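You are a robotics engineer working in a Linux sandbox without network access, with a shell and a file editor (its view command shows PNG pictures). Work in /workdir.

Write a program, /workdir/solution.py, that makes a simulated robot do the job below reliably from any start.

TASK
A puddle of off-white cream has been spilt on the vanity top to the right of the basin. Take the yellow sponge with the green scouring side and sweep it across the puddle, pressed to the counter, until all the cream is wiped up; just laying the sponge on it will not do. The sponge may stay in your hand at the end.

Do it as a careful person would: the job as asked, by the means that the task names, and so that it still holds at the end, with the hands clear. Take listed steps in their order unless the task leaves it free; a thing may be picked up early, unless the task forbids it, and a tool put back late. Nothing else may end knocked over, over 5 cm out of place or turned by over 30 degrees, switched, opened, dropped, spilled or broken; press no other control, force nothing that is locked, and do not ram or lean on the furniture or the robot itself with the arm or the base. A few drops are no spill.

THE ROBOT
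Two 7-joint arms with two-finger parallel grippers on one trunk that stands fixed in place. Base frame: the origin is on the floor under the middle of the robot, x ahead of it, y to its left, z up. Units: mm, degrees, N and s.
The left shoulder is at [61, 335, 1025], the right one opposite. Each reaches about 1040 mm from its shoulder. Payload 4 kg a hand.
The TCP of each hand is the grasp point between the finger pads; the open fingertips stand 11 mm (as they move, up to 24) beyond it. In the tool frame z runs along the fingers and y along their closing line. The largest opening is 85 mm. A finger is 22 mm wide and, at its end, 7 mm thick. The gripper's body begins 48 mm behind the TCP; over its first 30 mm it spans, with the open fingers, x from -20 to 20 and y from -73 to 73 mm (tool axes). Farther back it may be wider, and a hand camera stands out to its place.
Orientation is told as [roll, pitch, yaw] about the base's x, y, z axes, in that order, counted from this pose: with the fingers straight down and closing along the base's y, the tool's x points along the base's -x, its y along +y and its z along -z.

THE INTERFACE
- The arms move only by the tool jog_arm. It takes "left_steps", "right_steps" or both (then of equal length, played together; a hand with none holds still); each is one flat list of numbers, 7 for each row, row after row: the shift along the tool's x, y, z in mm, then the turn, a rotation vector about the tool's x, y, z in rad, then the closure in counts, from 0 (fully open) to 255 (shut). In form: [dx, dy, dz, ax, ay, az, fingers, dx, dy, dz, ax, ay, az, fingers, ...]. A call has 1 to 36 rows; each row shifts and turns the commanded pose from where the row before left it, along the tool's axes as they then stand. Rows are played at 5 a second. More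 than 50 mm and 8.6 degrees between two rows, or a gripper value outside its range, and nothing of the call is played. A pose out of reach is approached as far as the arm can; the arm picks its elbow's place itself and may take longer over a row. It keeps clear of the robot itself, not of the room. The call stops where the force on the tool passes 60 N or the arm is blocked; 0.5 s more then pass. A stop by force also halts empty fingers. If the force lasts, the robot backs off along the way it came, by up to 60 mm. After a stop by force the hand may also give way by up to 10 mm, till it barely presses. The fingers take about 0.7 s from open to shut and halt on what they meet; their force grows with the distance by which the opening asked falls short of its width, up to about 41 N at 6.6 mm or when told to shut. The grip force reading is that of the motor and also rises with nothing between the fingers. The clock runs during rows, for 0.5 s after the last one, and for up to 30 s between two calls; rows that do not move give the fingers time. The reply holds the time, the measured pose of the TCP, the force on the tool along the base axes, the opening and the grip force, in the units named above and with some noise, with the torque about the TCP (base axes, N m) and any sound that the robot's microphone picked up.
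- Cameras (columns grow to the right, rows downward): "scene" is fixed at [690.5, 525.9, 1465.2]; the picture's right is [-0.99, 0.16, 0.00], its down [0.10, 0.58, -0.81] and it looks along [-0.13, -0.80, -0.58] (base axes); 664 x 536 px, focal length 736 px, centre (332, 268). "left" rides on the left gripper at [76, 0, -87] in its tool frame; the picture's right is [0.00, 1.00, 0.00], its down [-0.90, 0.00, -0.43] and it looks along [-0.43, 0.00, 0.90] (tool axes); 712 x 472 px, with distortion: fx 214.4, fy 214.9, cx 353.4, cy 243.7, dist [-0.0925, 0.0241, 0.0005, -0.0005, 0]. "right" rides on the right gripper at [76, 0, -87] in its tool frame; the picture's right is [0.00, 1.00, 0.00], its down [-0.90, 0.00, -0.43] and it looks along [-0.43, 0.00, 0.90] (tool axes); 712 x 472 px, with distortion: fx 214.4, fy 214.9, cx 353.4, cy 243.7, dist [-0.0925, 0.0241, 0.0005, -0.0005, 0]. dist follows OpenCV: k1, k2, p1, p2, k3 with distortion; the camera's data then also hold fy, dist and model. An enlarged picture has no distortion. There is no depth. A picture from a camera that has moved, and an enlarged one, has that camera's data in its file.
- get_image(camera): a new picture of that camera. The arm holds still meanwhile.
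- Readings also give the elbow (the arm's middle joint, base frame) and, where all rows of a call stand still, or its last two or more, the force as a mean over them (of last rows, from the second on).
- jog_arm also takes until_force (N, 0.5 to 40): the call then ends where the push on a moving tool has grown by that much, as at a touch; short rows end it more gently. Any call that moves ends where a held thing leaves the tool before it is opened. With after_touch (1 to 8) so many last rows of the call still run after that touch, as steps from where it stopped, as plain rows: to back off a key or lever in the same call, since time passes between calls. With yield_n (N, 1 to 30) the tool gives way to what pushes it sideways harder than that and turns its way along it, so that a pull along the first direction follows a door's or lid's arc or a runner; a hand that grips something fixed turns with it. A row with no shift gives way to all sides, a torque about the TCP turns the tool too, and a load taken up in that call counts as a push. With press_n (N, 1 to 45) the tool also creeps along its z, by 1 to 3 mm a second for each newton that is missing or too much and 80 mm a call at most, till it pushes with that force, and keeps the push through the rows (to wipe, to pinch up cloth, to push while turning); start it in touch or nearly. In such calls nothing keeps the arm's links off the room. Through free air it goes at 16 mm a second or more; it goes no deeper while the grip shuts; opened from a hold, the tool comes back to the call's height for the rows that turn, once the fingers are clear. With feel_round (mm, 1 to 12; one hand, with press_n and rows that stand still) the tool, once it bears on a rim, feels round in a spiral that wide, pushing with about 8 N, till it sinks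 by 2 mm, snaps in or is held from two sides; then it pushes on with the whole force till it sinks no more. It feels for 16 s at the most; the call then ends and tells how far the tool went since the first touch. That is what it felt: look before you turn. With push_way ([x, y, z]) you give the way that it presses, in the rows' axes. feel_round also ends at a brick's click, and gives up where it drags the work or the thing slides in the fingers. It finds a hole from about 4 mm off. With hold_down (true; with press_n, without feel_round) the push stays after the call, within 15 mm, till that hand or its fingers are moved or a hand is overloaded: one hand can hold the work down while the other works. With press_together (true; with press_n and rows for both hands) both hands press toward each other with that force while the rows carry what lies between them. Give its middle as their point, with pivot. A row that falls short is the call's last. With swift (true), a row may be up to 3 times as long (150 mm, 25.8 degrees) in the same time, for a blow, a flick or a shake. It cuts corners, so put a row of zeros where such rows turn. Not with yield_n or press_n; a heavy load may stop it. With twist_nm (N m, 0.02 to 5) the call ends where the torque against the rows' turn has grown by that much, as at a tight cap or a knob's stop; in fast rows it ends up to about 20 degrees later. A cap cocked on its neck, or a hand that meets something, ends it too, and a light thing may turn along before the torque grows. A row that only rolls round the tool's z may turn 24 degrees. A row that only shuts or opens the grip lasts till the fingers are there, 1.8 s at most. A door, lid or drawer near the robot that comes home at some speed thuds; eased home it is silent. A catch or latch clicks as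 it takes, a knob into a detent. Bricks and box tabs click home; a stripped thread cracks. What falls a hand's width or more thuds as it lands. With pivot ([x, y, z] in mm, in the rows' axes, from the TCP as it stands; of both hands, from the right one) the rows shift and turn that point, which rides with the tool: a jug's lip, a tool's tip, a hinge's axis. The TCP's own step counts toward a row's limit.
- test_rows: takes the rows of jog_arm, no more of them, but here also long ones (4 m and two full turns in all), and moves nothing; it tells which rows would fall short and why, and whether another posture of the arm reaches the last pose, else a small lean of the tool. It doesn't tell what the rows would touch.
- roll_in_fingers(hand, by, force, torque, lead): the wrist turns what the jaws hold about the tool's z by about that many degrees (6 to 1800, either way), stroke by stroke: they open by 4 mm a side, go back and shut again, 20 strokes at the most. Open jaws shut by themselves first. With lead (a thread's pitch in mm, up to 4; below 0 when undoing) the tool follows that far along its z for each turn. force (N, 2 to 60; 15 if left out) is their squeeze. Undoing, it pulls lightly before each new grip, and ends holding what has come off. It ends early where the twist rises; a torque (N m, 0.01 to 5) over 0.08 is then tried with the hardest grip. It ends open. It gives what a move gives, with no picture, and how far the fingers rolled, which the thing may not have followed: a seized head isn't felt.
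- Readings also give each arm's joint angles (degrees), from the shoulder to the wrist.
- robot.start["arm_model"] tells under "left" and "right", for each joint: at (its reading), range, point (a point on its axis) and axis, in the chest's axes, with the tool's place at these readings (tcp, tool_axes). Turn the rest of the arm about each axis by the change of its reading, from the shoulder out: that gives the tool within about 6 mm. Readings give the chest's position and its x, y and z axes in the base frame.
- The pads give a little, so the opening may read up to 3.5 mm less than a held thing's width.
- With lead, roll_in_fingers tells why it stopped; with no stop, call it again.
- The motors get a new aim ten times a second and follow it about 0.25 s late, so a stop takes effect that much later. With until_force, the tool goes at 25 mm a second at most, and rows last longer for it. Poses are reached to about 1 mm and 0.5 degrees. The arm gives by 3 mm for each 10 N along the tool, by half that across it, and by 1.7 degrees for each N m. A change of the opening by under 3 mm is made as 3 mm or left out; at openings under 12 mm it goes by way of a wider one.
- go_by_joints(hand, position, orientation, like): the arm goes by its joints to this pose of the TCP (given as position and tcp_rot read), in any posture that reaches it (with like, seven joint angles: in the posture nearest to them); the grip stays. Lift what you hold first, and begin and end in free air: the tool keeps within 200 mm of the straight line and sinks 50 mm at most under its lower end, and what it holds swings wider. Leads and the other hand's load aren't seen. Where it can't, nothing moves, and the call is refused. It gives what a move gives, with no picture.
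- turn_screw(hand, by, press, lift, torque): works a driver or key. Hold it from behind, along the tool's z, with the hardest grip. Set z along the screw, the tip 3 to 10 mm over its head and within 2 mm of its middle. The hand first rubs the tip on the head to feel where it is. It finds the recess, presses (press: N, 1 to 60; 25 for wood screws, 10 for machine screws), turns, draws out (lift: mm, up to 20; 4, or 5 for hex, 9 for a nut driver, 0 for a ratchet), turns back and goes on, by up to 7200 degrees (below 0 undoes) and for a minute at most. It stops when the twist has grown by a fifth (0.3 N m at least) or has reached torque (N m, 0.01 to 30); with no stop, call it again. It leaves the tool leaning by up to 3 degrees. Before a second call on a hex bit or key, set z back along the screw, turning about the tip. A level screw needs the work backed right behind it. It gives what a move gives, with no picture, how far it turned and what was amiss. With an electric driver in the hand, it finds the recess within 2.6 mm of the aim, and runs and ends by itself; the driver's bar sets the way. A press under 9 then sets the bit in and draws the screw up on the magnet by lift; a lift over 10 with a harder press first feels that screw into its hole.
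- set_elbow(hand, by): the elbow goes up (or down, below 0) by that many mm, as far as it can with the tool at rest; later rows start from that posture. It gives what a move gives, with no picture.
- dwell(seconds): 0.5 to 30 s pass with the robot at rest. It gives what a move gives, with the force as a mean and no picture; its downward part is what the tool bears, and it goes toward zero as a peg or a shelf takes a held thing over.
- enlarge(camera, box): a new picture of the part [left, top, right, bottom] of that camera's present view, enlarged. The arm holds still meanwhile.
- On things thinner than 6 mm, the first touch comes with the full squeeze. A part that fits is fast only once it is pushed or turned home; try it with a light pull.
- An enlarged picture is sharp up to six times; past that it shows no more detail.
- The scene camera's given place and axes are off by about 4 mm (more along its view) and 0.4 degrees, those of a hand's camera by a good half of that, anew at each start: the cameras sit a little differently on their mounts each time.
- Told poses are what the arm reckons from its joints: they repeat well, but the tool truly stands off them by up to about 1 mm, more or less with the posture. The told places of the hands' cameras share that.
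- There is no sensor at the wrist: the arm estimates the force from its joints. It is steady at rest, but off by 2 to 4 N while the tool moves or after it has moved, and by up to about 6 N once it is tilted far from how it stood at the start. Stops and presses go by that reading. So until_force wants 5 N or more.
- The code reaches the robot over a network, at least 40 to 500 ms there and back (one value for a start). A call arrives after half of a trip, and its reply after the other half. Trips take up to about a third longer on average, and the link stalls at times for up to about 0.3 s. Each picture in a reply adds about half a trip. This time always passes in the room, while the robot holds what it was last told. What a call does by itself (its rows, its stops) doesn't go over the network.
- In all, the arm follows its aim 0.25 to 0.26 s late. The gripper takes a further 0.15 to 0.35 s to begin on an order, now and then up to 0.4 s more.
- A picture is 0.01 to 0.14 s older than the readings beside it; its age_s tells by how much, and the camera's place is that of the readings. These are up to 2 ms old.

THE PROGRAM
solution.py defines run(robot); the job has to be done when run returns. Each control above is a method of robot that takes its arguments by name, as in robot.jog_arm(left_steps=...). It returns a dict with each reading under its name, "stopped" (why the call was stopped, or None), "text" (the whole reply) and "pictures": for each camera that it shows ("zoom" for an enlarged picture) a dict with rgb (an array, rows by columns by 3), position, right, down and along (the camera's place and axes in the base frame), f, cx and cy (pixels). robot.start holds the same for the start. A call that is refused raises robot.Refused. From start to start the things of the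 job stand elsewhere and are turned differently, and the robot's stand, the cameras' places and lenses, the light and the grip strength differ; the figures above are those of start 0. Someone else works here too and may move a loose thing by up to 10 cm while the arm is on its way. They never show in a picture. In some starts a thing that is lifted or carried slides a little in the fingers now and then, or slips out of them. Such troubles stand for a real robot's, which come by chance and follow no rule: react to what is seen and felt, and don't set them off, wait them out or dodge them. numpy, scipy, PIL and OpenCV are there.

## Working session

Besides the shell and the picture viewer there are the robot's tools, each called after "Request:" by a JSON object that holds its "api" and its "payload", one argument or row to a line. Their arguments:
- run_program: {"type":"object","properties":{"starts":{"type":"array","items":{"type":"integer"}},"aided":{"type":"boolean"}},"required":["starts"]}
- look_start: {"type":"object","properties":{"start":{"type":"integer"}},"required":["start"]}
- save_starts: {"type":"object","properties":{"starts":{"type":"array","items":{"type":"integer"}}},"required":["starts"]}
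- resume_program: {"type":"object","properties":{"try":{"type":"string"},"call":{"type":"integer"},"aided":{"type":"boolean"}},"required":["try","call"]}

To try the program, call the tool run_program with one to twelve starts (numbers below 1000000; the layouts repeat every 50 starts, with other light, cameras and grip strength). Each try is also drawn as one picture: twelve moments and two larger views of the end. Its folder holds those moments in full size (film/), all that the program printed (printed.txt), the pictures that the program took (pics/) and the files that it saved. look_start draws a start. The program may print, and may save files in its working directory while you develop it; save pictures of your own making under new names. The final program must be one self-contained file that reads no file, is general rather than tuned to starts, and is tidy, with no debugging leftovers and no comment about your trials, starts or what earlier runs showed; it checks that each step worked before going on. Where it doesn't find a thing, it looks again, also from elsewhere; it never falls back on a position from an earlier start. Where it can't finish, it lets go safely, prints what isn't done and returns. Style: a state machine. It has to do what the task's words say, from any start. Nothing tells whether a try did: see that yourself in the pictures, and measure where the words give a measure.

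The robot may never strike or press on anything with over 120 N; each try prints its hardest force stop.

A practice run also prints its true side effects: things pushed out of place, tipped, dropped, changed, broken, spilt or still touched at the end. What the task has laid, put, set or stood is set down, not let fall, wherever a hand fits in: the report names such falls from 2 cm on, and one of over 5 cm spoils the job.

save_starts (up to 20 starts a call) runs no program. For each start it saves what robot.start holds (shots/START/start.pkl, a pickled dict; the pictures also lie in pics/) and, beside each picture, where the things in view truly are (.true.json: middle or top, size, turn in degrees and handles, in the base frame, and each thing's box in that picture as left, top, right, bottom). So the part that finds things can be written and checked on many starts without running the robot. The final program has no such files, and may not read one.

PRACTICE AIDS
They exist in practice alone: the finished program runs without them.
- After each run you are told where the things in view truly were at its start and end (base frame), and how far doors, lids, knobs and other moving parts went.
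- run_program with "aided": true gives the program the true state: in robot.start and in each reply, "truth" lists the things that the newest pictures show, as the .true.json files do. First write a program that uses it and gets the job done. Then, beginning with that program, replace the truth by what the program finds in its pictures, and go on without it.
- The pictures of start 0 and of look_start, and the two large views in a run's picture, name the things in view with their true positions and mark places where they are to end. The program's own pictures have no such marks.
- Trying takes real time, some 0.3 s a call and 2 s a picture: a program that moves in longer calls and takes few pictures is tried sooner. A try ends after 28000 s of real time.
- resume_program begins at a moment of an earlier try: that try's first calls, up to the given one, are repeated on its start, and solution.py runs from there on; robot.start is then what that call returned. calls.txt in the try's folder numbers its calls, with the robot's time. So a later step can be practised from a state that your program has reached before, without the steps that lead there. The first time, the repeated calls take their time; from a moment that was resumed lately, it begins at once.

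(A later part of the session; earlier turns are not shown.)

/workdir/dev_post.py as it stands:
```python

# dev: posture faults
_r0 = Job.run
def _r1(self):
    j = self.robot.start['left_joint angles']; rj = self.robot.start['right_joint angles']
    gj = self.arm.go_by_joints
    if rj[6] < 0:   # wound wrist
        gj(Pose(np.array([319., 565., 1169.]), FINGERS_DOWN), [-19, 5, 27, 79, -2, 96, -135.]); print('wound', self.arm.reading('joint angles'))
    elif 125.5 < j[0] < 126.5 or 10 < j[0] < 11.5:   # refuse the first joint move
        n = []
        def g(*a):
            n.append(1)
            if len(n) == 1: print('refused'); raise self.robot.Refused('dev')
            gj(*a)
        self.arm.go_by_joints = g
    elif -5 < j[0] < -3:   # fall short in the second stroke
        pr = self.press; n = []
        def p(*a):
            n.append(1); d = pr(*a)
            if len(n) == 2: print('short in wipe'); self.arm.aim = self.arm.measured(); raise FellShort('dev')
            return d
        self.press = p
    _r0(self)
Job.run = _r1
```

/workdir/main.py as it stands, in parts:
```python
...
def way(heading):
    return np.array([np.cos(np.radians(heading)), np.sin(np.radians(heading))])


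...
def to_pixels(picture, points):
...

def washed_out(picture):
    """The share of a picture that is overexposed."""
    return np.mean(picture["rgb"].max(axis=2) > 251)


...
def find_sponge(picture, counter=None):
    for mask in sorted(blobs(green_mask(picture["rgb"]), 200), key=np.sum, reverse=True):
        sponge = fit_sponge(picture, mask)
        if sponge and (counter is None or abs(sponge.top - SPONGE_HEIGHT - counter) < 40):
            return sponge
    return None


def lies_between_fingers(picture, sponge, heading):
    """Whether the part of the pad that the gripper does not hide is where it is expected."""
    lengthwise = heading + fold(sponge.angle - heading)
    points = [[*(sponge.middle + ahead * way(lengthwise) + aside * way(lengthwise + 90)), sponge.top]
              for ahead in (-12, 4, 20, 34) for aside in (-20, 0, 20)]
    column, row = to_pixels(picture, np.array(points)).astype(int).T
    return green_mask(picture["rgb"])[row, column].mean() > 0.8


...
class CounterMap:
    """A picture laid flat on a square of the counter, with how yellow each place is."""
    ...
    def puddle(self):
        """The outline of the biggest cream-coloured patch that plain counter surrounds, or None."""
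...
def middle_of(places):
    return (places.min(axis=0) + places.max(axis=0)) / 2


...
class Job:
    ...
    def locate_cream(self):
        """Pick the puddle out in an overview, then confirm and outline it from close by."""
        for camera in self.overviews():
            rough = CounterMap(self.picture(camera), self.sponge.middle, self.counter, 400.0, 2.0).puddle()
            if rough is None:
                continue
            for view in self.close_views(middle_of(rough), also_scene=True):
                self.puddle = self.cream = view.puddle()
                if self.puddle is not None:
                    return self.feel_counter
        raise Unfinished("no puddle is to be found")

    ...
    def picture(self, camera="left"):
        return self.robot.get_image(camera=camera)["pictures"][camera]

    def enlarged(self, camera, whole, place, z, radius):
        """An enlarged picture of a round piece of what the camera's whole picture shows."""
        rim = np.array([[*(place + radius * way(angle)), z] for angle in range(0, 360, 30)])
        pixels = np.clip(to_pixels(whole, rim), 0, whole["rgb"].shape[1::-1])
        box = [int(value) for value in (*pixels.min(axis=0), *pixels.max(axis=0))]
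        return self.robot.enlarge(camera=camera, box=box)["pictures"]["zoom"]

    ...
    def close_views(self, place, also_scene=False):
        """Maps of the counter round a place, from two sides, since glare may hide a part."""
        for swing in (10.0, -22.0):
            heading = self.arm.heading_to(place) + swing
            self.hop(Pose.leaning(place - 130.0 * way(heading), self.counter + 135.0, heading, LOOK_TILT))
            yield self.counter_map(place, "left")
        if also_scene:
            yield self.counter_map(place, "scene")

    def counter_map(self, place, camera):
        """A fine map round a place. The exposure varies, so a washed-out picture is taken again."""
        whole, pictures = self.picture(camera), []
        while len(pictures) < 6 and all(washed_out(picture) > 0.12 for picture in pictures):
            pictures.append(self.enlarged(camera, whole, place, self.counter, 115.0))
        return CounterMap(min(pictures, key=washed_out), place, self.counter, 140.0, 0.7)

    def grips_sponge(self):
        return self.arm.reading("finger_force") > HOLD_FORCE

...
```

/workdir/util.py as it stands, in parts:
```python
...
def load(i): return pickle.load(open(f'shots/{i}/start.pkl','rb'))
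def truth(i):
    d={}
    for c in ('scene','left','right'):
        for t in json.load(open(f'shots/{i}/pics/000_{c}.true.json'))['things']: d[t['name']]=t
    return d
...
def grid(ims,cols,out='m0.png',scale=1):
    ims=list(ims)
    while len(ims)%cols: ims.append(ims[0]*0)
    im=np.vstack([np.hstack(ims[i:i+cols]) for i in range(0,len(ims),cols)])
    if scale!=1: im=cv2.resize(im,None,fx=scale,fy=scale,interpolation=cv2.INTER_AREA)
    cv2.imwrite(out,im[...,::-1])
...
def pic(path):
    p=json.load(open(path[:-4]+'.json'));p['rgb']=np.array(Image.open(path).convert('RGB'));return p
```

Request:
{"api": "run_program", "payload": {
  "starts": [37,36,0,35,412,414,362,523]
}}

```text
start 37: the program ran to its end; ended at 17 s after 16 calls; force stops 0; side effects: sponge was laid on the spill, not wiped over it; picture: runs/027_start37/film.png
truly, at the start (base frame, mm): sponge middle [710.0, 10.0, 896.0]; makeup mirror head middle [788.0, -258.0, 1173.0], turned to 37.0 degrees (shut -20.0, open 200.0); night light switch middle [634.0, -461.0, 1178.0], slid to 0.0 (shut 0.0, open 10.0); mirror cord middle [691.0, -317.0, 887.0]; mirror light knob middle [759.0, -215.0, 918.0], turned to 0.0 degrees (shut 0.0, open 90.0); night light middle [629.0, -482.0, 1218.0], turned 180.0 degrees; makeup mirror middle [788.0, -258.0, 1030.0], turned -146.0 degrees; tissue box middle [716.0, -430.0, 936.0], turned -90.0 degrees
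truly, at the end (base frame, mm): sponge middle [710.0, 10.0, 896.0]; night light switch middle [634.0, -461.0, 1178.0], slid to 0.0 (shut 0.0, open 10.0); night light middle [629.0, -482.0, 1218.0], turned 180.0 degrees; mirror cord middle [691.0, -317.0, 887.0]; tissue box middle [716.0, -430.0, 936.0], turned -90.0 degrees; makeup mirror head middle [788.0, -258.0, 1173.0], turned to 37.0 degrees (shut -20.0, open 200.0)
truly, parts that move: makeup mirror head turns from -20 (shut) to 200 (open) degrees: 37 at the start, 37 to 37 on the way, 37 at the end; night light switch slides from 0 (shut) to 10 (open) mm: 0 at the start, 0 to 0 on the way, 0 at the end; mirror light knob turns from 0 (shut) to 90 (open) degrees: 0 at the start, 0 to 0 on the way, 0 at the end; pink lotion spray button slides from 0 (shut) to 5 (open) mm: -0 at the start, -0 to -0 on the way, -0 at the end; cold tap lever turns from 0 (shut) to 75 (open) degrees: 0 at the start, 0 to 0 on the way, 0 at the end
refused
Not done: the cream has not been seen to be all wiped up, since the box must be [left, top, right, bottom].

start 36: the program ran to its end; ended at 93 s after 46 calls; force stops 0; side effects: none; picture: runs/027_start36/film.png
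truly, at the start (base frame, mm): sponge middle [672.0, -61.0, 896.0]; night light middle [629.0, -532.0, 1218.0], turned 180.0 degrees; night light switch middle [634.0, -511.0, 1178.0], slid to 0.0 (shut 0.0, open 10.0)
truly, at the end (base frame, mm): sponge middle [764.0, -36.0, 896.0]; night light switch middle [634.0, -511.0, 1178.0], slid to 0.0 (shut 0.0, open 10.0); night light middle [629.0, -532.0, 1218.0], turned 180.0 degrees; pink lotion spray button middle [938.0, -64.0, 1006.0], slid to -0.0 (shut 0.0, open 5.0); pink lotion cap middle [938.0, -64.0, 998.0], turned -96.0 degrees; pink lotion bottle middle [938.0, -64.0, 937.0], turned -96.0 degrees; black body mist cap middle [993.0, -10.0, 1062.0], turned -102.0 degrees; black body mist bottle middle [993.0, -10.0, 968.0], turned -102.0 degrees; paper towel roll middle [885.0, -150.0, 1021.0], turned 110.0 degrees; makeup mirror head middle [788.0, -308.0, 1173.0], turned to 37.0 degrees (shut -20.0, open 200.0); mouthwash bottle middle [1078.0, 69.0, 1009.0], turned -104.0 degrees; mirror cord middle [691.0, -367.0, 887.0]; brow gel bottle middle [1022.0, -65.0, 927.0], turned -90.0 degrees; tissue box middle [716.0, -480.0, 936.0], turned -90.0 degrees; roll-on perfume cap middle [1005.0, -117.0, 983.0], turned -90.0 degrees; roll-on perfume bottle middle [1005.0, -117.0, 929.0], turned -90.0 degrees
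truly, parts that move: night light switch slides from 0 (shut) to 10 (open) mm: 0 at the start, 0 to 0 on the way, 0 at the end; makeup mirror head turns from -20 (shut) to 200 (open) degrees: 37 at the start, 37 to 37 on the way, 37 at the end; pink lotion spray button slides from 0 (shut) to 5 (open) mm: -0 at the start, -0 to -0 on the way, -0 at the end; mirror light knob turns from 0 (shut) to 90 (open) degrees: 0 at the start, 0 to 0 on the way, 0 at the end; cold tap lever turns from 0 (shut) to 75 (open) degrees: 0 at the start, 0 to 0 on the way, 0 at the end; hair mist spray button slides from 0 (shut) to 5 (open) mm: -0 at the start, -0 to -0 on the way, -0 at the end; right vanity drawer slides from 0 (shut) to 360 (open) mm: 0 at the start, 0 to 0 on the way, 0 at the end; eye wash box flap turns from 0 (shut) to 160 (open) degrees: -0 at the start, -0 to -0 on the way, -0 at the end
wound [-18.8, 4.8, 26.7, 79.4, -2.1, 96.3, -134.9]
Done: the cream is wiped up and the sponge lies on the counter.

start 0: the program ran to its end; ended at 71 s after 43 calls; force stops 0; side effects: none; picture: runs/027_start0/film.png
truly, at the start (base frame, mm): sponge middle [751.0, -101.0, 896.0]; makeup mirror head middle [788.0, -358.0, 1173.0], turned to 37.0 degrees (shut -20.0, open 200.0); mirror light knob middle [759.0, -315.0, 918.0], turned to 0.0 degrees (shut 0.0, open 90.0); mirror cord middle [691.0, -417.0, 887.0]; makeup mirror middle [788.0, -358.0, 1030.0], turned -146.0 degrees
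truly, at the end (base frame, mm): sponge middle [759.0, -84.0, 896.0]; pink lotion cap middle [938.0, -114.0, 998.0], turned -96.0 degrees; pink lotion bottle middle [938.0, -114.0, 937.0], turned -96.0 degrees; black body mist bottle middle [993.0, -60.0, 968.0], turned -102.0 degrees; paper towel roll middle [885.0, -200.0, 1021.0], turned 110.0 degrees; mouthwash bottle middle [1078.0, 19.0, 1009.0], turned -104.0 degrees; makeup mirror head middle [788.0, -358.0, 1173.0], turned to 37.0 degrees (shut -20.0, open 200.0); mirror cord middle [691.0, -417.0, 887.0]; brow gel bottle middle [1022.0, -115.0, 927.0], turned -90.0 degrees; roll-on perfume bottle middle [1005.0, -167.0, 929.0], turned -90.0 degrees; purple body mist bottle middle [1088.0, -63.0, 957.0], turned -60.0 degrees
truly, parts that move: makeup mirror head turns from -20 (shut) to 200 (open) degrees: 37 at the start, 37 to 37 on the way, 37 at the end; mirror light knob turns from 0 (shut) to 90 (open) degrees: 0 at the start, 0 to 0 on the way, 0 at the end; pink lotion spray button slides from 0 (shut) to 5 (open) mm: -0 at the start, -0 to -0 on the way, -0 at the end; cold tap lever turns from 0 (shut) to 75 (open) degrees: 0 at the start, 0 to 0 on the way, 0 at the end; right vanity drawer slides from 0 (shut) to 360 (open) mm: 0 at the start, 0 to 0 on the way, 0 at the end; eye wash box flap turns from 0 (shut) to 160 (open) degrees: -0 at the start, -0 to -0 on the way, -0 at the end
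refused
Done: the cream is wiped up and the sponge lies on the counter.

start 35: the program ran to its end; ended at 133 s after 73 calls; force stops 0; side effects: none; picture: runs/027_start35/film.png
truly, at the start (base frame, mm): sponge middle [630.0, -56.0, 896.0]; makeup mirror head middle [738.0, -358.0, 1173.0], turned to 37.0 degrees (shut -20.0, open 200.0); mirror light knob middle [709.0, -315.0, 918.0], turned to 0.0 degrees (shut 0.0, open 90.0); mirror cord middle [641.0, -417.0, 887.0]; makeup mirror middle [738.0, -358.0, 1030.0], turned -146.0 degrees; paper towel roll middle [835.0, -200.0, 1021.0], turned 110.0 degrees
truly, at the end (base frame, mm): sponge middle [703.0, -86.0, 896.0]; night light middle [579.0, -582.0, 1218.0], turned 180.0 degrees; makeup mirror head middle [738.0, -358.0, 1173.0], turned to 37.0 degrees (shut -20.0, open 200.0); pink lotion bottle middle [888.0, -114.0, 937.0], turned -96.0 degrees; black body mist bottle middle [943.0, -60.0, 968.0], turned -102.0 degrees; mirror cord middle [641.0, -417.0, 887.0]; paper towel roll middle [835.0, -200.0, 1021.0], turned 110.0 degrees; mouthwash bottle middle [1028.0, 19.0, 1009.0], turned -104.0 degrees; mirror light knob middle [709.0, -315.0, 918.0], turned to 0.0 degrees (shut 0.0, open 90.0); tissue box middle [666.0, -530.0, 936.0], turned -90.0 degrees; brow gel bottle middle [972.0, -115.0, 927.0], turned -90.0 degrees; makeup mirror middle [738.0, -358.0, 1030.0], turned -146.0 degrees; roll-on perfume bottle middle [955.0, -167.0, 929.0], turned -90.0 degrees; cold tap lever middle [1002.0, 386.0, 949.0], turned to 0.0 degrees (shut 0.0, open 75.0)
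truly, parts that move: makeup mirror head turns from -20 (shut) to 200 (open) degrees: 37 at the start, 37 to 37 on the way, 37 at the end; mirror light knob turns from 0 (shut) to 90 (open) degrees: 0 at the start, 0 to 0 on the way, 0 at the end; pink lotion spray button slides from 0 (shut) to 5 (open) mm: -0 at the start, -0 to -0 on the way, -0 at the end; cold tap lever turns from 0 (shut) to 75 (open) degrees: 0 at the start, 0 to 0 on the way, 0 at the end; right vanity drawer slides from 0 (shut) to 360 (open) mm: 0 at the start, 0 to 0 on the way, 0 at the end
short in wipe
Done: the cream is wiped up and the sponge lies on the counter.

start 412: the program ran to its end; ended at 103 s after 47 calls; force stops 0; side effects: none; picture: runs/027_start412/film.png
truly, at the start (base frame, mm): sponge middle [624.0, 238.0, 896.0]; mirror light knob middle [709.0, -215.0, 918.0], turned to 0.0 degrees (shut 0.0, open 90.0); mirror cord middle [641.0, -317.0, 887.0]; makeup mirror head middle [738.0, -258.0, 1173.0], turned to 37.0 degrees (shut -20.0, open 200.0)
truly, at the end (base frame, mm): sponge middle [716.0, 18.0, 896.0]; pink lotion bottle middle [888.0, -14.0, 937.0], turned -96.0 degrees; makeup mirror head middle [738.0, -258.0, 1173.0], turned to 37.0 degrees (shut -20.0, open 200.0); black body mist spray button middle [943.0, 40.0, 1068.0], slid to -0.0 (shut 0.0, open 5.0); black body mist cap middle [943.0, 40.0, 1062.0], turned -102.0 degrees; black body mist bottle middle [943.0, 40.0, 968.0], turned -102.0 degrees; tissue box middle [666.0, -430.0, 936.0], turned -90.0 degrees; mirror cord middle [641.0, -317.0, 887.0]; paper towel roll middle [835.0, -100.0, 1021.0], turned 110.0 degrees; mouthwash bottle middle [1028.0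, 119.0, 1009.0], turned -104.0 degrees; mirror light knob middle [709.0, -215.0, 918.0], turned to 0.0 degrees (shut 0.0, open 90.0); brow gel bottle middle [972.0, -15.0, 927.0], turned -90.0 degrees; mouthwash cap middle [1028.0, 119.0, 1128.0], turned -104.0 degrees; makeup mirror middle [738.0, -258.0, 1030.0], turned -146.0 degrees; roll-on perfume bottle middle [955.0, -67.0, 929.0], turned -90.0 degrees
truly, parts that move: mirror light knob turns from 0 (shut) to 90 (open) degrees: 0 at the start, 0 to 0 on the way, 0 at the end; makeup mirror head turns from -20 (shut) to 200 (open) degrees: 37 at the start, 37 to 37 on the way, 37 at the end; pink lotion spray button slides from 0 (shut) to 5 (open) mm: -0 at the start, -0 to -0 on the way, -0 at the end; right vanity drawer slides from 0 (shut) to 360 (open) mm: 0 at the start, 0 to 0 on the way, 0 at the end; right basin door turns from 0 (shut) to 100 (open) degrees: 0 at the start, 0 to 0 on the way, 0 at the end; cold tap lever turns from 0 (shut) to 75 (open) degrees: 0 at the start, 0 to 0 on the way, 0 at the end; black body mist spray button slides from 0 (shut) to 5 (open) mm: -0 at the start, -0 to -0 on the way, -0 at the end
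Done: the cream is wiped up and the sponge lies on the counter.

start 414: the program ran to its end; ended at 105 s after 53 calls; force stops 0; side effects: none; picture: runs/027_start414/film.png
truly, at the start (base frame, mm): sponge middle [944.0, 86.0, 896.0]; mirror cord middle [741.0, -317.0, 887.0]; mirror light knob middle [809.0, -215.0, 918.0], turned to 0.0 degrees (shut 0.0, open 90.0); makeup mirror head middle [838.0, -258.0, 1173.0], turned to 37.0 degrees (shut -20.0, open 200.0); night light middle [679.0, -482.0, 1218.0], turned 180.0 degrees
truly, at the end (base frame, mm): sponge middle [814.0, 16.0, 896.0]; night light middle [679.0, -482.0, 1218.0], turned 180.0 degrees; pink lotion spray button middle [988.0, -14.0, 1006.0], slid to -0.0 (shut 0.0, open 5.0); pink lotion cap middle [988.0, -14.0, 998.0], turned -96.0 degrees; pink lotion bottle middle [988.0, -14.0, 937.0], turned -96.0 degrees; black body mist spray button middle [1043.0, 40.0, 1068.0], slid to -0.0 (shut 0.0, open 5.0); black body mist cap middle [1043.0, 40.0, 1062.0], turned -102.0 degrees; black body mist bottle middle [1043.0, 40.0, 968.0], turned -102.0 degrees; paper towel roll middle [935.0, -100.0, 1021.0], turned 110.0 degrees; mouthwash bottle middle [1128.0, 119.0, 1009.0], turned -104.0 degrees; brow gel bottle middle [1072.0, -15.0, 927.0], turned -90.0 degrees; roll-on perfume cap middle [1055.0, -67.0, 983.0], turned -90.0 degrees; roll-on perfume bottle middle [1055.0, -67.0, 929.0], turned -90.0 degrees; mirror light knob middle [809.0, -215.0, 918.0], turned to 0.0 degrees (shut 0.0, open 90.0)
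truly, parts that move: mirror light knob turns from 0 (shut) to 90 (open) degrees: 0 at the start, 0 to 0 on the way, 0 at the end; makeup mirror head turns from -20 (shut) to 200 (open) degrees: 37 at the start, 37 to 37 on the way, 37 at the end; pink lotion spray button slides from 0 (shut) to 5 (open) mm: -0 at the start, -0 to -0 on the way, -0 at the end; black body mist spray button slides from 0 (shut) to 5 (open) mm: -0 at the start, -0 to -0 on the way, -0 at the end; cold tap lever turns from 0 (shut) to 75 (open) degrees: 0 at the start, 0 to 0 on the way, 0 at the end; hair mist spray button slides from 0 (shut) to 5 (open) mm: -0 at the start, -0 to -0 on the way, -0 at the end
Done: the cream is wiped up and the sponge lies on the counter.

start 362: the program ran to its end; ended at 84 s after 47 calls; force stops 0; side effects: none; picture: runs/027_start362/film.png
truly, at the start (base frame, mm): sponge middle [624.0, 238.0, 896.0]; makeup mirror head middle [738.0, -258.0, 1173.0], turned to 37.0 degrees (shut -20.0, open 200.0); mirror light knob middle [709.0, -215.0, 918.0], turned to 0.0 degrees (shut 0.0, open 90.0)
truly, at the end (base frame, mm): sponge middle [720.0, 16.0, 896.0]; pink lotion cap middle [888.0, -14.0, 998.0], turned -96.0 degrees; pink lotion bottle middle [888.0, -14.0, 937.0], turned -96.0 degrees; makeup mirror head middle [738.0, -258.0, 1173.0], turned to 37.0 degrees (shut -20.0, open 200.0); black body mist spray button middle [943.0, 40.0, 1068.0], slid to -0.0 (shut 0.0, open 5.0); black body mist cap middle [943.0, 40.0, 1062.0], turned -102.0 degrees; black body mist bottle middle [943.0, 40.0, 968.0], turned -102.0 degrees; tissue box middle [666.0, -430.0, 936.0], turned -90.0 degrees; mirror cord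 middle [641.0, -317.0, 887.0]; paper towel roll middle [835.0, -100.0, 1021.0], turned 110.0 degrees; mouthwash bottle middle [1028.0, 119.0, 1009.0], turned -104.0 degrees; mirror light knob middle [709.0, -215.0, 918.0], turned to 0.0 degrees (shut 0.0, open 90.0); brow gel bottle middle [972.0, -15.0, 927.0], turned -90.0 degrees; mouthwash cap middle [1028.0, 119.0, 1128.0], turned -104.0 degrees; makeup mirror middle [738.0, -258.0, 1030.0], turned -146.0 degrees; roll-on perfume bottle middle [955.0, -67.0, 929.0], turned -90.0 degrees
truly, parts that move: makeup mirror head turns from -20 (shut) to 200 (open) degrees: 37 at the start, 37 to 37 on the way, 37 at the end; mirror light knob turns from 0 (shut) to 90 (open) degrees: 0 at the start, 0 to 0 on the way, 0 at the end; pink lotion spray button slides from 0 (shut) to 5 (open) mm: -0 at the start, -0 to -0 on the way, -0 at the end; black body mist spray button slides from 0 (shut) to 5 (open) mm: -0 at the start, -0 to -0 on the way, -0 at the end; right vanity drawer slides from 0 (shut) to 360 (open) mm: 0 at the start, 0 to 0 on the way, 0 at the end; right basin door turns from 0 (shut) to 100 (open) degrees: 0 at the start, 0 to 0 on the way, 0 at the end
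Done: the cream is wiped up and the sponge lies on the counter.

start 523: the program ran to its end; ended at 83 s after 45 calls; force stops 0; side effects: none; picture: runs/027_start523/film.png
truly, at the start (base frame, mm): sponge middle [628.0, -18.0, 896.0]; makeup mirror head middle [738.0, -258.0, 1173.0], turned to 37.0 degrees (shut -20.0, open 200.0); night light switch middle [584.0, -461.0, 1178.0], slid to 0.0 (shut 0.0, open 10.0); mirror light knob middle [709.0, -215.0, 918.0], turned to 0.0 degrees (shut 0.0, open 90.0); night light middle [579.0, -482.0, 1218.0], turned 180.0 degrees; mirror cord middle [641.0, -317.0, 887.0]
truly, at the end (base frame, mm): sponge middle [716.0, 15.0, 896.0]; night light switch middle [584.0, -461.0, 1178.0], slid to 0.0 (shut 0.0, open 10.0); night light middle [579.0, -482.0, 1218.0], turned 180.0 degrees; pink lotion spray button middle [888.0, -14.0, 1006.0], slid to -0.0 (shut 0.0, open 5.0); pink lotion cap middle [888.0, -14.0, 998.0], turned -96.0 degrees; pink lotion bottle middle [888.0, -14.0, 937.0], turned -96.0 degrees; makeup mirror head middle [738.0, -258.0, 1173.0], turned to 37.0 degrees (shut -20.0, open 200.0); black body mist spray button middle [943.0, 40.0, 1068.0], slid to -0.0 (shut 0.0, open 5.0); black body mist bottle middle [943.0, 40.0, 968.0], turned -102.0 degrees; black body mist cap middle [943.0, 40.0, 1062.0], turned -102.0 degrees; tissue box middle [666.0, -430.0, 936.0], turned -90.0 degrees; mirror cord middle [641.0, -317.0, 887.0]; paper towel roll middle [835.0, -100.0, 1021.0], turned 110.0 degrees; mouthwash bottle middle [1028.0, 119.0, 1009.0], turned -104.0 degrees; mirror light knob middle [709.0, -215.0, 918.0], turned to 0.0 degrees (shut 0.0, open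 90.0); brow gel bottle middle [972.0, -15.0, 927.0], turned -90.0 degrees
truly, parts that move: makeup mirror head turns from -20 (shut) to 200 (open) degrees: 37 at the start, 37 to 37 on the way, 37 at the end; night light switch slides from 0 (shut) to 10 (open) mm: 0 at the start, 0 to 0 on the way, 0 at the end; mirror light knob turns from 0 (shut) to 90 (open) degrees: 0 at the start, 0 to 0 on the way, 0 at the end; pink lotion spray button slides from 0 (shut) to 5 (open) mm: -0 at the start, -0 to -0 on the way, -0 at the end; cold tap lever turns from 0 (shut) to 75 (open) degrees: 0 at the start, 0 to 0 on the way, 0 at the end; right vanity drawer slides from 0 (shut) to 360 (open) mm: 0 at the start, 0 to 0 on the way, 0 at the end; hot tap lever turns from 0 (shut) to 75 (open) degrees: 0 at the start, 0 to 0 on the way, 0 at the end; black body mist spray button slides from 0 (shut) to 5 (open) mm: -0 at the start, -0 to -0 on the way, -0 at the end
Done: the cream is wiped up and the sponge lies on the counter.
```

```bash
cd /workdir && python3 summ.py 027 | cut -c1-200; cut -c1-250 runs/027_start37/dev.txt; cat runs/027_start37/calls.txt; ls runs/027_start37/pics/*.png; python3 - <<'E'
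from util import *
fs=sorted(glob.glob('runs/027_start37/pics/*.png'))[3:]
ims=[]
for f in fs:
    o=np.zeros((536,712,3),np.uint8);im=pic(f)['rgb'][:536,:712];o[:im.shape[0],:im.shape[1]]=im;cv2.putText(o,f.split('/')[-1],(5,20),0,.7,(255,0,0),2);ims.append(o)
grid(ims,4,scale=.68)
E
```

```text
027_start0 PSCFaGWI minz 913.4 ff 5.2 elbow 1260.0 j3 -45.0 28.0 ['[750.2 -99.7] 913.4 -6.3 counter 880.2 grasp (-6, 45) '] 
027_start35 PSCFaGWRPSaGWI minz 909.8 ff 5.6 elbow 1254.0 j3 -67.0 30.0 ['[629.  -55.7] 911.1 -69.0 counter 880.4 grasp (-69, 45) ', '[775.3 124.1] 911.0 -12.1 counter 880.4 grasp (-12, 45) '] 
027_start36 PSCFaGWI minz 910.8 ff 5.1 elbow 1150.0 j3 -71.0 20.0 ['[671.7 -59.3] 917.7 84.9 counter 880.5 grasp (-95, 45) '] 
027_start37 PSC minz 0 ff 0 elbow 1305.0 j3 81.0 136.0 [] 
027_start362 PSCFaGWI minz 911.9 ff 4.7 elbow 1324.0 j3 -53.0 53.0 ['[622.9 238.8] 911.7 34.1 counter 880.3 grasp (34, 45) '] 
027_start412 PSCFaGWI minz 910.7 ff 4.8 elbow 1324.0 j3 -51.0 54.0 ['[623.9 238.5] 915.5 34.1 counter 880.2 grasp (34, 45) '] 
027_start414 PSCFaTaGWI minz 911.6 ff 5.6 elbow 1119.0 j3 -61.0 32.0 ['[943.4  88.6] 914.5 -17.4 counter 880.5 grasp (-17, 45) '] 
027_start523 PSCFaGWI minz 911.5 ff 5.4 elbow 1164.0 j3 -81.0 26.0 ['[629.9 -16.5] 912.6 -89.4 counter 880.4 grasp (-89, 45) '] 
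STATE make_room
   r t2.1 n7 aim[ 380.3 -335.4 1159.9] at[379.9, -335.4, 1160.7] [-0.1, -0.2, -20.1] F[0.8, 1.7, -1.0] op85.1 ff0.1 j[-21.   1. -20.  84.   1.  94. 160.] e[  66. -338. 1445.]  
  -> None counter None grasp None cream None
STATE take_posture
   l t5.1 n12 aim[ 514.5   56.8 1119.9] at[514.8, 56.8, 1120.0] [0.1, 9.9, 80.1] F[-0.5, -0.6, 1.1] op85.1 ff0.1 j[176. -38. 116.  57.  26.  96.  53.] e[ 316.  335. 1359.]  
   l t8.5 n14 aim[ 514.5   56.8 1119.9] at[514.7, 57.2, 1120.1] [0.1, 40.3, 168.1] F[-1.0, 0.0, 2.1] op85.1 ff0.1 j[171.  -8. 126. 101.  39.  44. -52.] e[ 116.  323. 1442.]  
  -> None counter None grasp None cream None
STATE locate_sponge
  -> [711.9  12. ] 908.9 -0.5 counter 877.9 grasp None cream None
STATE locate_cream
   l t11.6 n11 aim[ 613.9  345.  1012.9] at[613.6, 345.2, 1012.4] [0.4, 39.8, -165.8] F[0.0, 0.1, 2.9] op85.1 ff0.0 j[147. -18. 136. 112.  61.  28. -68.] e[ 175.  385. 1426.]  
   l t13.5 n5 aim[ 616.1  416.6 1012.9] at[616.4, 416.6, 1013.0] [0.3, 40.2, 162.4] F[-0.4, -0.7, 2.1] op85.1 ff0.1 j[106. -49.  90. 107.  61.  40. -16.] e[ 156.  629. 1305.]  
   l t15.3 n4 aim[ 616.1  416.6 1012.9] at[615.5, 416.7, 1012.2] [0.3, 40.1, 162.6] F[-0.2, 0.1, 2.3] op85.1 ff0.1 j[106. -49.  90. 107.  61.  40. -16.] e[ 156.  628. 1306.]  
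   l t17.0 n6 aim[ 600.8  421.5 1077. ] at[600.4, 421.6, 1076.7] [0.2, 40.1, 162.6] F[-1.3, 0.6, 1.3] op85.1 ff0.1 j[101. -46.  81. 102.  53.  49. -11.] e[ 130.  623. 1319.]  
1 2.1 s jog_arm
2 5.1 s jog_arm
3 8.5 s jog_arm
4 8.5 s get_image
5 8.7 s enlarge
6 8.8 s get_image
7 11.6 s jog_arm
8 11.7 s get_image
9 11.8 s enlarge
10 13.5 s jog_arm
11 13.6 s get_image
12 13.7 s enlarge
13 13.8 s get_image
14 15.3 s jog_arm
15 17.0 s jog_arm
runs/027_start37/pics/000_left.png
runs/027_start37/pics/000_right.png
runs/027_start37/pics/000_scene.png
runs/027_start37/pics/005_left.png
runs/027_start37/pics/006_zoom.png
runs/027_start37/pics/007_left.png
runs/027_start37/pics/010_left.png
runs/027_start37/pics/011_zoom.png
runs/027_start37/pics/013_left.png
runs/027_start37/pics/014_zoom.png
runs/027_start37/pics/015_scene.png
```

View /workdir/m0.png

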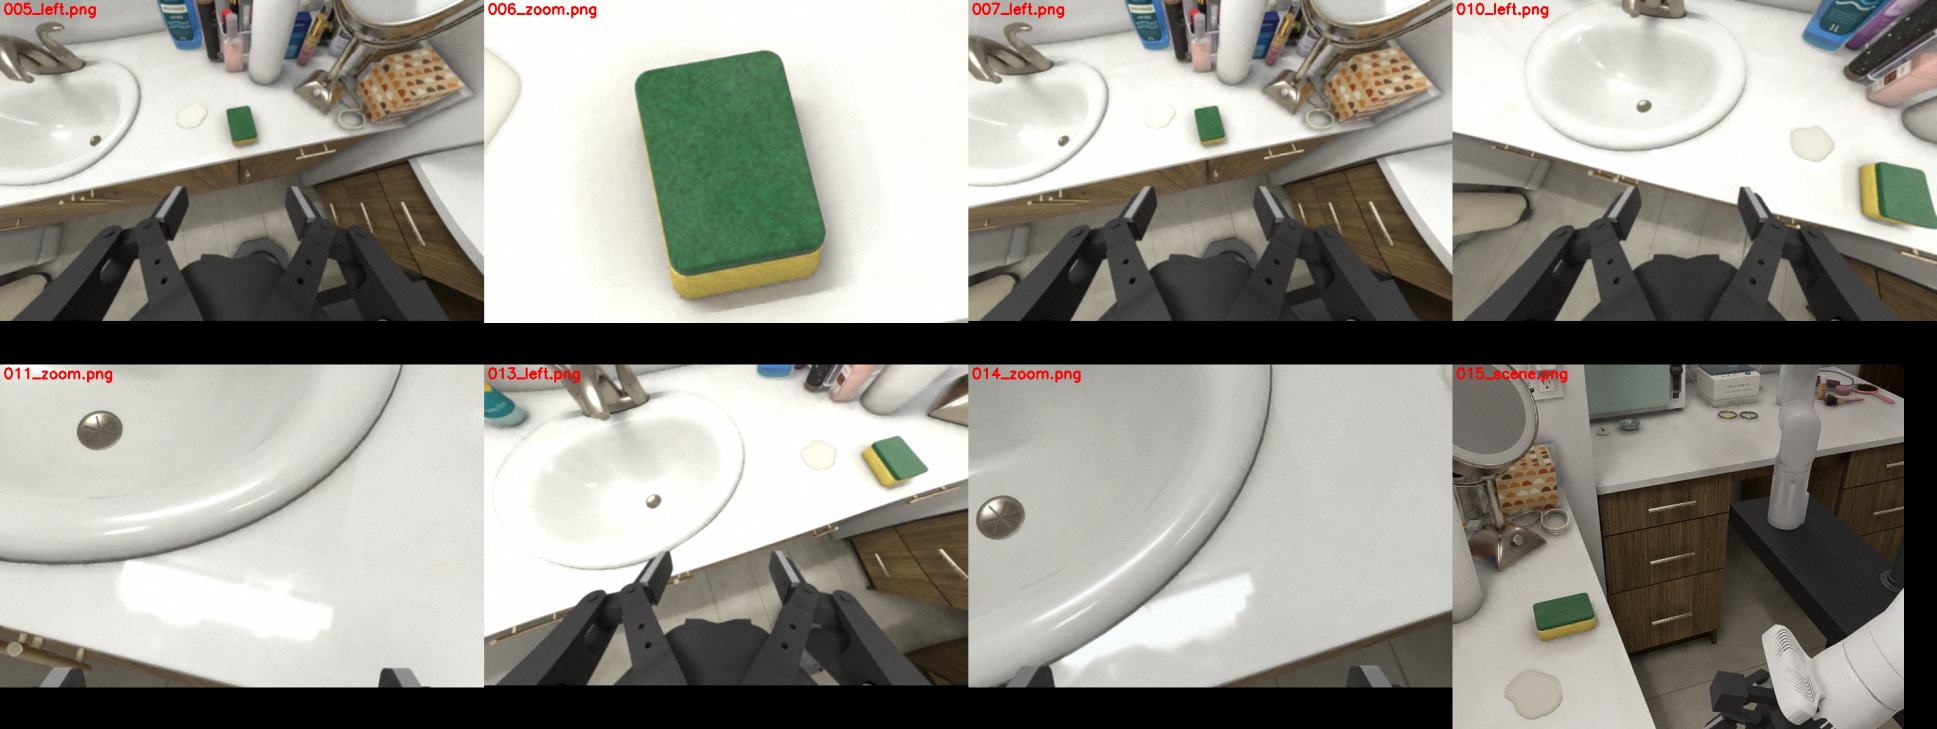

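```bash
cd /workdir && cat > t9.py <<'E'
import sys; from util import *; import main as M
from multiprocessing import Pool
def one(d):
    fs=sorted(glob.glob(d+'/pics/*_left.png'))[1:]
    ps=[(f,pic(f)) for f in fs[:4]]
    ps=[(f,p) for f,p in ps if p['position'][2]>1200 and p['position'][0]<560]
    out=[]
    for f,p in ps:
        s=M.find_sponge(p)
        if not s: out.append((f,None));continue
        r=M.CounterMap(p,s.middle,881.,400.,2.).puddle()
        mx=p['rgb'].max(2)
        out.append((f,round(M.washed_out(p),3),round((mx>251).sum()/(mx>150).sum(),3),None if r is None else np.round(M.middle_of(r)).tolist()))
    return out
if __name__=='__main__':
    ds=[d for d in sorted(glob.glob('runs/0*_start*')) if int(d[5:8])>=6]
    R=[o for l in Pool(8).map(one,ds) for o in l]
    print(len(R),'no sponge',[o[0] for o in R if o[1] is None])
    R=sorted([o for o in R if o[1] is not None],key=lambda o:-o[2])
    good=lambda m:m is not None and min(abs(m[0]-x) for x in (733,783,833))<20 and min(abs(m[1]-y) for y in (40,90,140))<20
    for o in R:
        if o[2]>0.1 or not good(o[3]): print(o,'' if good(o[3]) else 'BAD')
E
python3 t9.py
```

```text
162 no sponge []
('runs/011_start523/pics/004_left.png', np.float64(0.212), np.float64(0.396), [839.0, 334.0]) BAD
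('runs/011_start119/pics/006_left.png', np.float64(0.184), np.float64(0.385), [783.0, 87.0]) 
('runs/011_start1021/pics/004_left.png', np.float64(0.165), np.float64(0.34), [836.0, 283.0]) BAD
('runs/011_start55534/pics/004_left.png', np.float64(0.144), np.float64(0.322), None) BAD
('runs/016_start37/pics/006_left.png', np.float64(0.15), np.float64(0.314), None) BAD
('runs/017_start37/pics/006_left.png', np.float64(0.15), np.float64(0.314), None) BAD
('runs/010_start4/pics/006_left.png', np.float64(0.143), np.float64(0.313), [779.0, 35.0]) 
('runs/012_start4/pics/006_left.png', np.float64(0.143), np.float64(0.313), [779.0, 35.0]) 
('runs/016_start38/pics/004_left.png', np.float64(0.143), np.float64(0.311), [782.0, 73.0]) 
('runs/010_start4/pics/004_left.png', np.float64(0.131), np.float64(0.285), [780.0, 35.0]) 
('runs/012_start4/pics/004_left.png', np.float64(0.131), np.float64(0.285), [780.0, 35.0]) 
('runs/010_start17/pics/006_left.png', np.float64(0.136), np.float64(0.281), [727.0, 46.0]) 
('runs/012_start17/pics/006_left.png', np.float64(0.136), np.float64(0.281), [726.0, 45.0]) 
('runs/014_start64/pics/004_left.png', np.float64(0.115), np.float64(0.277), None) BAD
('runs/008_start12/pics/004_left.png', np.float64(0.121), np.float64(0.272), None) BAD
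('runs/010_start17/pics/004_left.png', np.float64(0.099), np.float64(0.206), [728.0, 44.0]) 
('runs/012_start17/pics/004_left.png', np.float64(0.099), np.float64(0.206), [728.0, 44.0]) 
('runs/027_start37/pics/007_left.png', np.float64(0.091), np.float64(0.197), [736.0, 380.0]) BAD
('runs/015_start63/pics/004_left.png', np.float64(0.079), np.float64(0.187), [824.0, 94.0]) 
('runs/014_start63/pics/004_left.png', np.float64(0.076), np.float64(0.181), [824.0, 95.0]) 
('runs/016_start41/pics/004_left.png', np.float64(0.079), np.float64(0.169), [775.0, 92.0]) 
('runs/011_start100079/pics/004_left.png', np.float64(0.072), np.float64(0.151), [731.0, 35.0]) 
('runs/016_start38/pics/006_left.png', np.float64(0.052), np.float64(0.128), [779.0, 87.0]) 
('runs/027_start523/pics/005_left.png', np.float64(0.06), np.float64(0.126), [729.0, 140.0]) 
('runs/027_start362/pics/007_left.png', np.float64(0.058), np.float64(0.121), [730.0, 142.0]) 
('runs/027_start523/pics/007_left.png', np.float64(0.056), np.float64(0.121), [731.0, 139.0]) 
('runs/016_start40/pics/004_left.png', np.float64(0.051), np.float64(0.119), [780.0, 42.0]) 
('runs/011_start1021/pics/006_left.png', np.float64(0.051), np.float64(0.117), [785.0, 88.0]) 
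('runs/011_start119/pics/004_left.png', np.float64(0.042), np.float64(0.104), [783.0, 88.0]) 
('runs/016_start37/pics/004_left.png', np.float64(0.034), np.float64(0.08), None) BAD
('runs/017_start37/pics/004_left.png', np.float64(0.034), np.float64(0.08), None) BAD
('runs/027_start37/pics/005_left.png', np.float64(0.009), np.float64(0.02), None) BAD
```

```bash
cd /workdir && cat > t10.py <<'E'
import sys; from util import *; import main as M
from multiprocessing import Pool
def centre(i):
    t=None
    for k in (i%50,):
        t=json.load(open(f'shots/{k}/pics/000_scene.true.json'))
    return t
def one(d):
    fs=sorted(glob.glob(d+'/pics/*_left.png'))[1:]
    ps=[(f,pic(f)) for f in fs[:4]]
    ps=[(f,p) for f,p in ps if p['position'][2]>1200 and p['position'][0]<560]
    out=[]
    for f,p in ps:
        s=M.find_sponge(p)
        m=M.CounterMap(p,s.middle,881.,400.,2.);r=m.puddle()
        best=max(((np.median(m.tint[k]) if m.bare[k].mean()>.9 else -1,np.median(m.shade[k]),x,y) for x in (731,781,831) for y in (40,90,140) for k in [np.linalg.norm(m.places-[x,y],axis=-1)<25]))
        mx=p['rgb'].max(2)
        out.append((f[5:],int(np.percentile(mx,90)),round(float((mx>240).mean()),3),round(float(best[0]),3),round(float(best[1]),3),'ok' if r is not None and np.linalg.norm(M.middle_of(r)-best[2:])<25 else 'BAD'))
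    return out
if __name__=='__main__':
    ds=[d for d in sorted(glob.glob('runs/0*_start*')) if int(d[5:8])>=6 and d[5:8] not in('012','017','015')]
    R=sorted([o for l in Pool(8).map(one,ds) for o in l],key=lambda o:-o[1])
    for o in R[:42]: print(*o)
    a=np.array([o[1:5] for o in R[42:]]);print(len(a),a.min(0),a.max(0),[o for o in R[42:] if o[-1]!='ok'])
E
python3 t10.py
```

```text
011_start1021/pics/004_left.png 255 0.207 0.095 0.964 BAD
011_start119/pics/006_left.png 255 0.221 0.047 0.984 ok
011_start523/pics/004_left.png 255 0.253 0.054 0.982 BAD
016_start37/pics/006_left.png 255 0.191 0.001 0.999 BAD
016_start38/pics/004_left.png 255 0.184 0.065 0.951 ok
008_start12/pics/004_left.png 254 0.171 0.009 0.933 BAD
010_start17/pics/006_left.png 254 0.193 0.047 0.924 ok
010_start4/pics/004_left.png 254 0.186 0.083 0.938 ok
010_start4/pics/006_left.png 254 0.189 0.095 0.938 ok
011_start55534/pics/004_left.png 254 0.209 0.012 1.009 BAD
014_start64/pics/004_left.png 254 0.137 0.015 0.923 BAD
010_start17/pics/004_left.png 251 0.174 0.037 0.923 ok
027_start37/pics/007_left.png 250 0.156 0.002 0.998 BAD
011_start100079/pics/004_left.png 248 0.162 0.046 0.926 ok
014_start63/pics/004_left.png 247 0.123 0.046 0.93 ok
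016_start41/pics/004_left.png 247 0.137 0.051 0.938 ok
027_start523/pics/005_left.png 246 0.129 0.052 0.914 ok
027_start362/pics/007_left.png 245 0.127 0.046 0.902 ok
008_start15/pics/004_left.png 244 0.121 0.042 0.95 ok
013_start15/pics/004_left.png 244 0.121 0.042 0.949 ok
011_start1021/pics/006_left.png 243 0.111 0.059 0.915 ok
016_start40/pics/004_left.png 243 0.121 0.05 0.918 ok
027_start523/pics/007_left.png 243 0.113 0.047 0.906 ok
027_start362/pics/005_left.png 241 0.101 0.049 0.903 ok
016_start38/pics/006_left.png 240 0.099 0.048 0.908 ok
011_start523/pics/006_left.png 239 0.092 0.047 0.905 ok
016_start37/pics/004_left.png 239 0.09 0.031 1.015 BAD
016_start41/pics/006_left.png 239 0.095 0.053 0.927 ok
008_start13/pics/004_left.png 238 0.09 0.051 0.917 ok
013_start13/pics/004_left.png 238 0.09 0.052 0.917 ok
016_start42/pics/006_left.png 237 0.075 0.052 0.942 ok
007_start0/pics/004_left.png 235 0.061 0.047 0.94 ok
011_start119/pics/004_left.png 235 0.076 0.046 0.95 ok
008_start15/pics/006_left.png 234 0.064 0.049 0.939 ok
010_start10/pics/006_left.png 234 0.062 0.043 0.932 ok
013_start15/pics/006_left.png 234 0.064 0.049 0.939 ok
027_start37/pics/005_left.png 234 0.06 0.033 1.017 BAD
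008_start13/pics/006_left.png 233 0.071 0.046 0.91 ok
011_start283/pics/004_left.png 233 0.062 0.047 0.902 ok
013_start13/pics/006_left.png 233 0.071 0.046 0.91 ok
016_start42/pics/004_left.png 233 0.054 0.052 0.943 ok
016_start43/pics/004_left.png 233 0.048 0.051 0.893 ok
92 [1.67e+02 0.00e+00 3.80e-02 8.91e-01] [2.32e+02 6.10e-02 5.50e-02 9.55e-01] []
```

```bash
cd /workdir && python3 - <<'E'
s=open('main.py').read()
def rep(a,b):
    global s
    assert s.count(a)==1,a
    s=s.replace(a,b)
rep('''def washed_out(picture):
    """The share of a picture that is overexposed."""
    return np.mean(picture["rgb"].max(axis=2) > 251)
''','''def shows(picture, place, z):
    pixel = to_pixels(picture, np.append(place, z))
    return np.all((pixel > 0) & (pixel < picture["rgb"].shape[1::-1]))


def washed_out(picture):
    """The share of a picture that is overexposed."""
    return np.mean(picture["rgb"].max(axis=2) > 251)


def well_exposed(take, tolerated):
    """The exposure varies, so a picture is taken again while too much of it is washed out."""
    pictures = [take()]
    while len(pictures) < 6 and washed_out(pictures[-1]) > tolerated:
        pictures.append(take())
    return min(pictures, key=washed_out)
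''')
rep('''            rough = CounterMap(self.picture(camera), self.sponge.middle, self.counter, 400.0, 2.0).puddle()
''','''            whole = well_exposed(lambda: self.picture(camera), 0.06)
            if not shows(whole, self.sponge.middle, self.counter):
                continue
            rough = CounterMap(whole, self.sponge.middle, self.counter, 400.0, 2.0).puddle()
''')
rep('''        if also_scene:
''','''        if also_scene and shows(self.picture("scene"), place, self.counter):
''')
a=s.index('        """A fine map round a place. The exposure');b=s.index('    def grips_sponge')
s=s[:a]+'''        """A fine map round a place, from an enlarged picture."""
        whole = self.picture(camera)
        zoom = well_exposed(lambda: self.enlarged(camera, whole, place, self.counter, 115.0), 0.12)
        return CounterMap(zoom, place, self.counter, 140.0, 0.7)

'''+s[b:]
rep('''    points = [[*(sponge.middle + ahead * way(lengthwise) + aside * way(lengthwise + 90)), sponge.top]
              for ahead in (-12, 4, 20, 34) for aside in (-20, 0, 20)]
    column, row = to_pixels(picture, np.array(points)).astype(int).T
''','''    places = [sponge.middle + ahead * way(lengthwise) + aside * way(lengthwise + 90)
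              for ahead in (-12, 4, 20, 34) for aside in (-20, 0, 20)]
    points = [[*place, sponge.top] for place in places if shows(picture, place, sponge.top)]
    if not points:
        return False
    column, row = to_pixels(picture, np.array(points)).astype(int).T
''')
open('main.py','w').write(s)
E
cat > t11.py <<'E'
from util import *; import main as M
from multiprocessing import Pool
def one(i):
    s=load(i);p=s['pictures']['scene'];t=truth(i)
    if 'sponge' not in t: return i,'no truth'
    c=np.array(t['sponge']['centre'][:2])
    if not M.shows(p,c,880.): return i,'not shown'
    sp=M.find_sponge(p)
    r=M.CounterMap(p,c,881.,400.,2.).puddle()
    m=None if r is None else M.middle_of(r)
    good=m is not None and min(abs(m[0]-x) for x in (733,783,833))<20 and min(abs(m[1]-y) for y in (40,90,140))<20
    return i,('ok' if good else 'none' if m is None else f'false {m.round()}')+('' if sp else ' nosponge'),round(float(M.washed_out(p)),3)
if __name__=='__main__':
    R=Pool(8).map(one,sorted(int(d) for d in os.listdir('shots')))
    print(sum(o[1]=='ok' for o in R),len(R));print([o for o in R if o[1]!='ok'])
E
python3 t11.py
```

```text
189 195
[(301, 'none', 0.0), (313, 'none', 0.032), (321, 'none', 0.001), (328, 'none', 0.082), (408, 'false [857.  94.]', 0.121), (438, 'none', 0.001)]
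```

```bash
cd /workdir && cat main.py dev_tail.py dev_post.py > solution.py; python3 -c "import solution"; awk 'length>120' main.py
```

```text
(no output)
```

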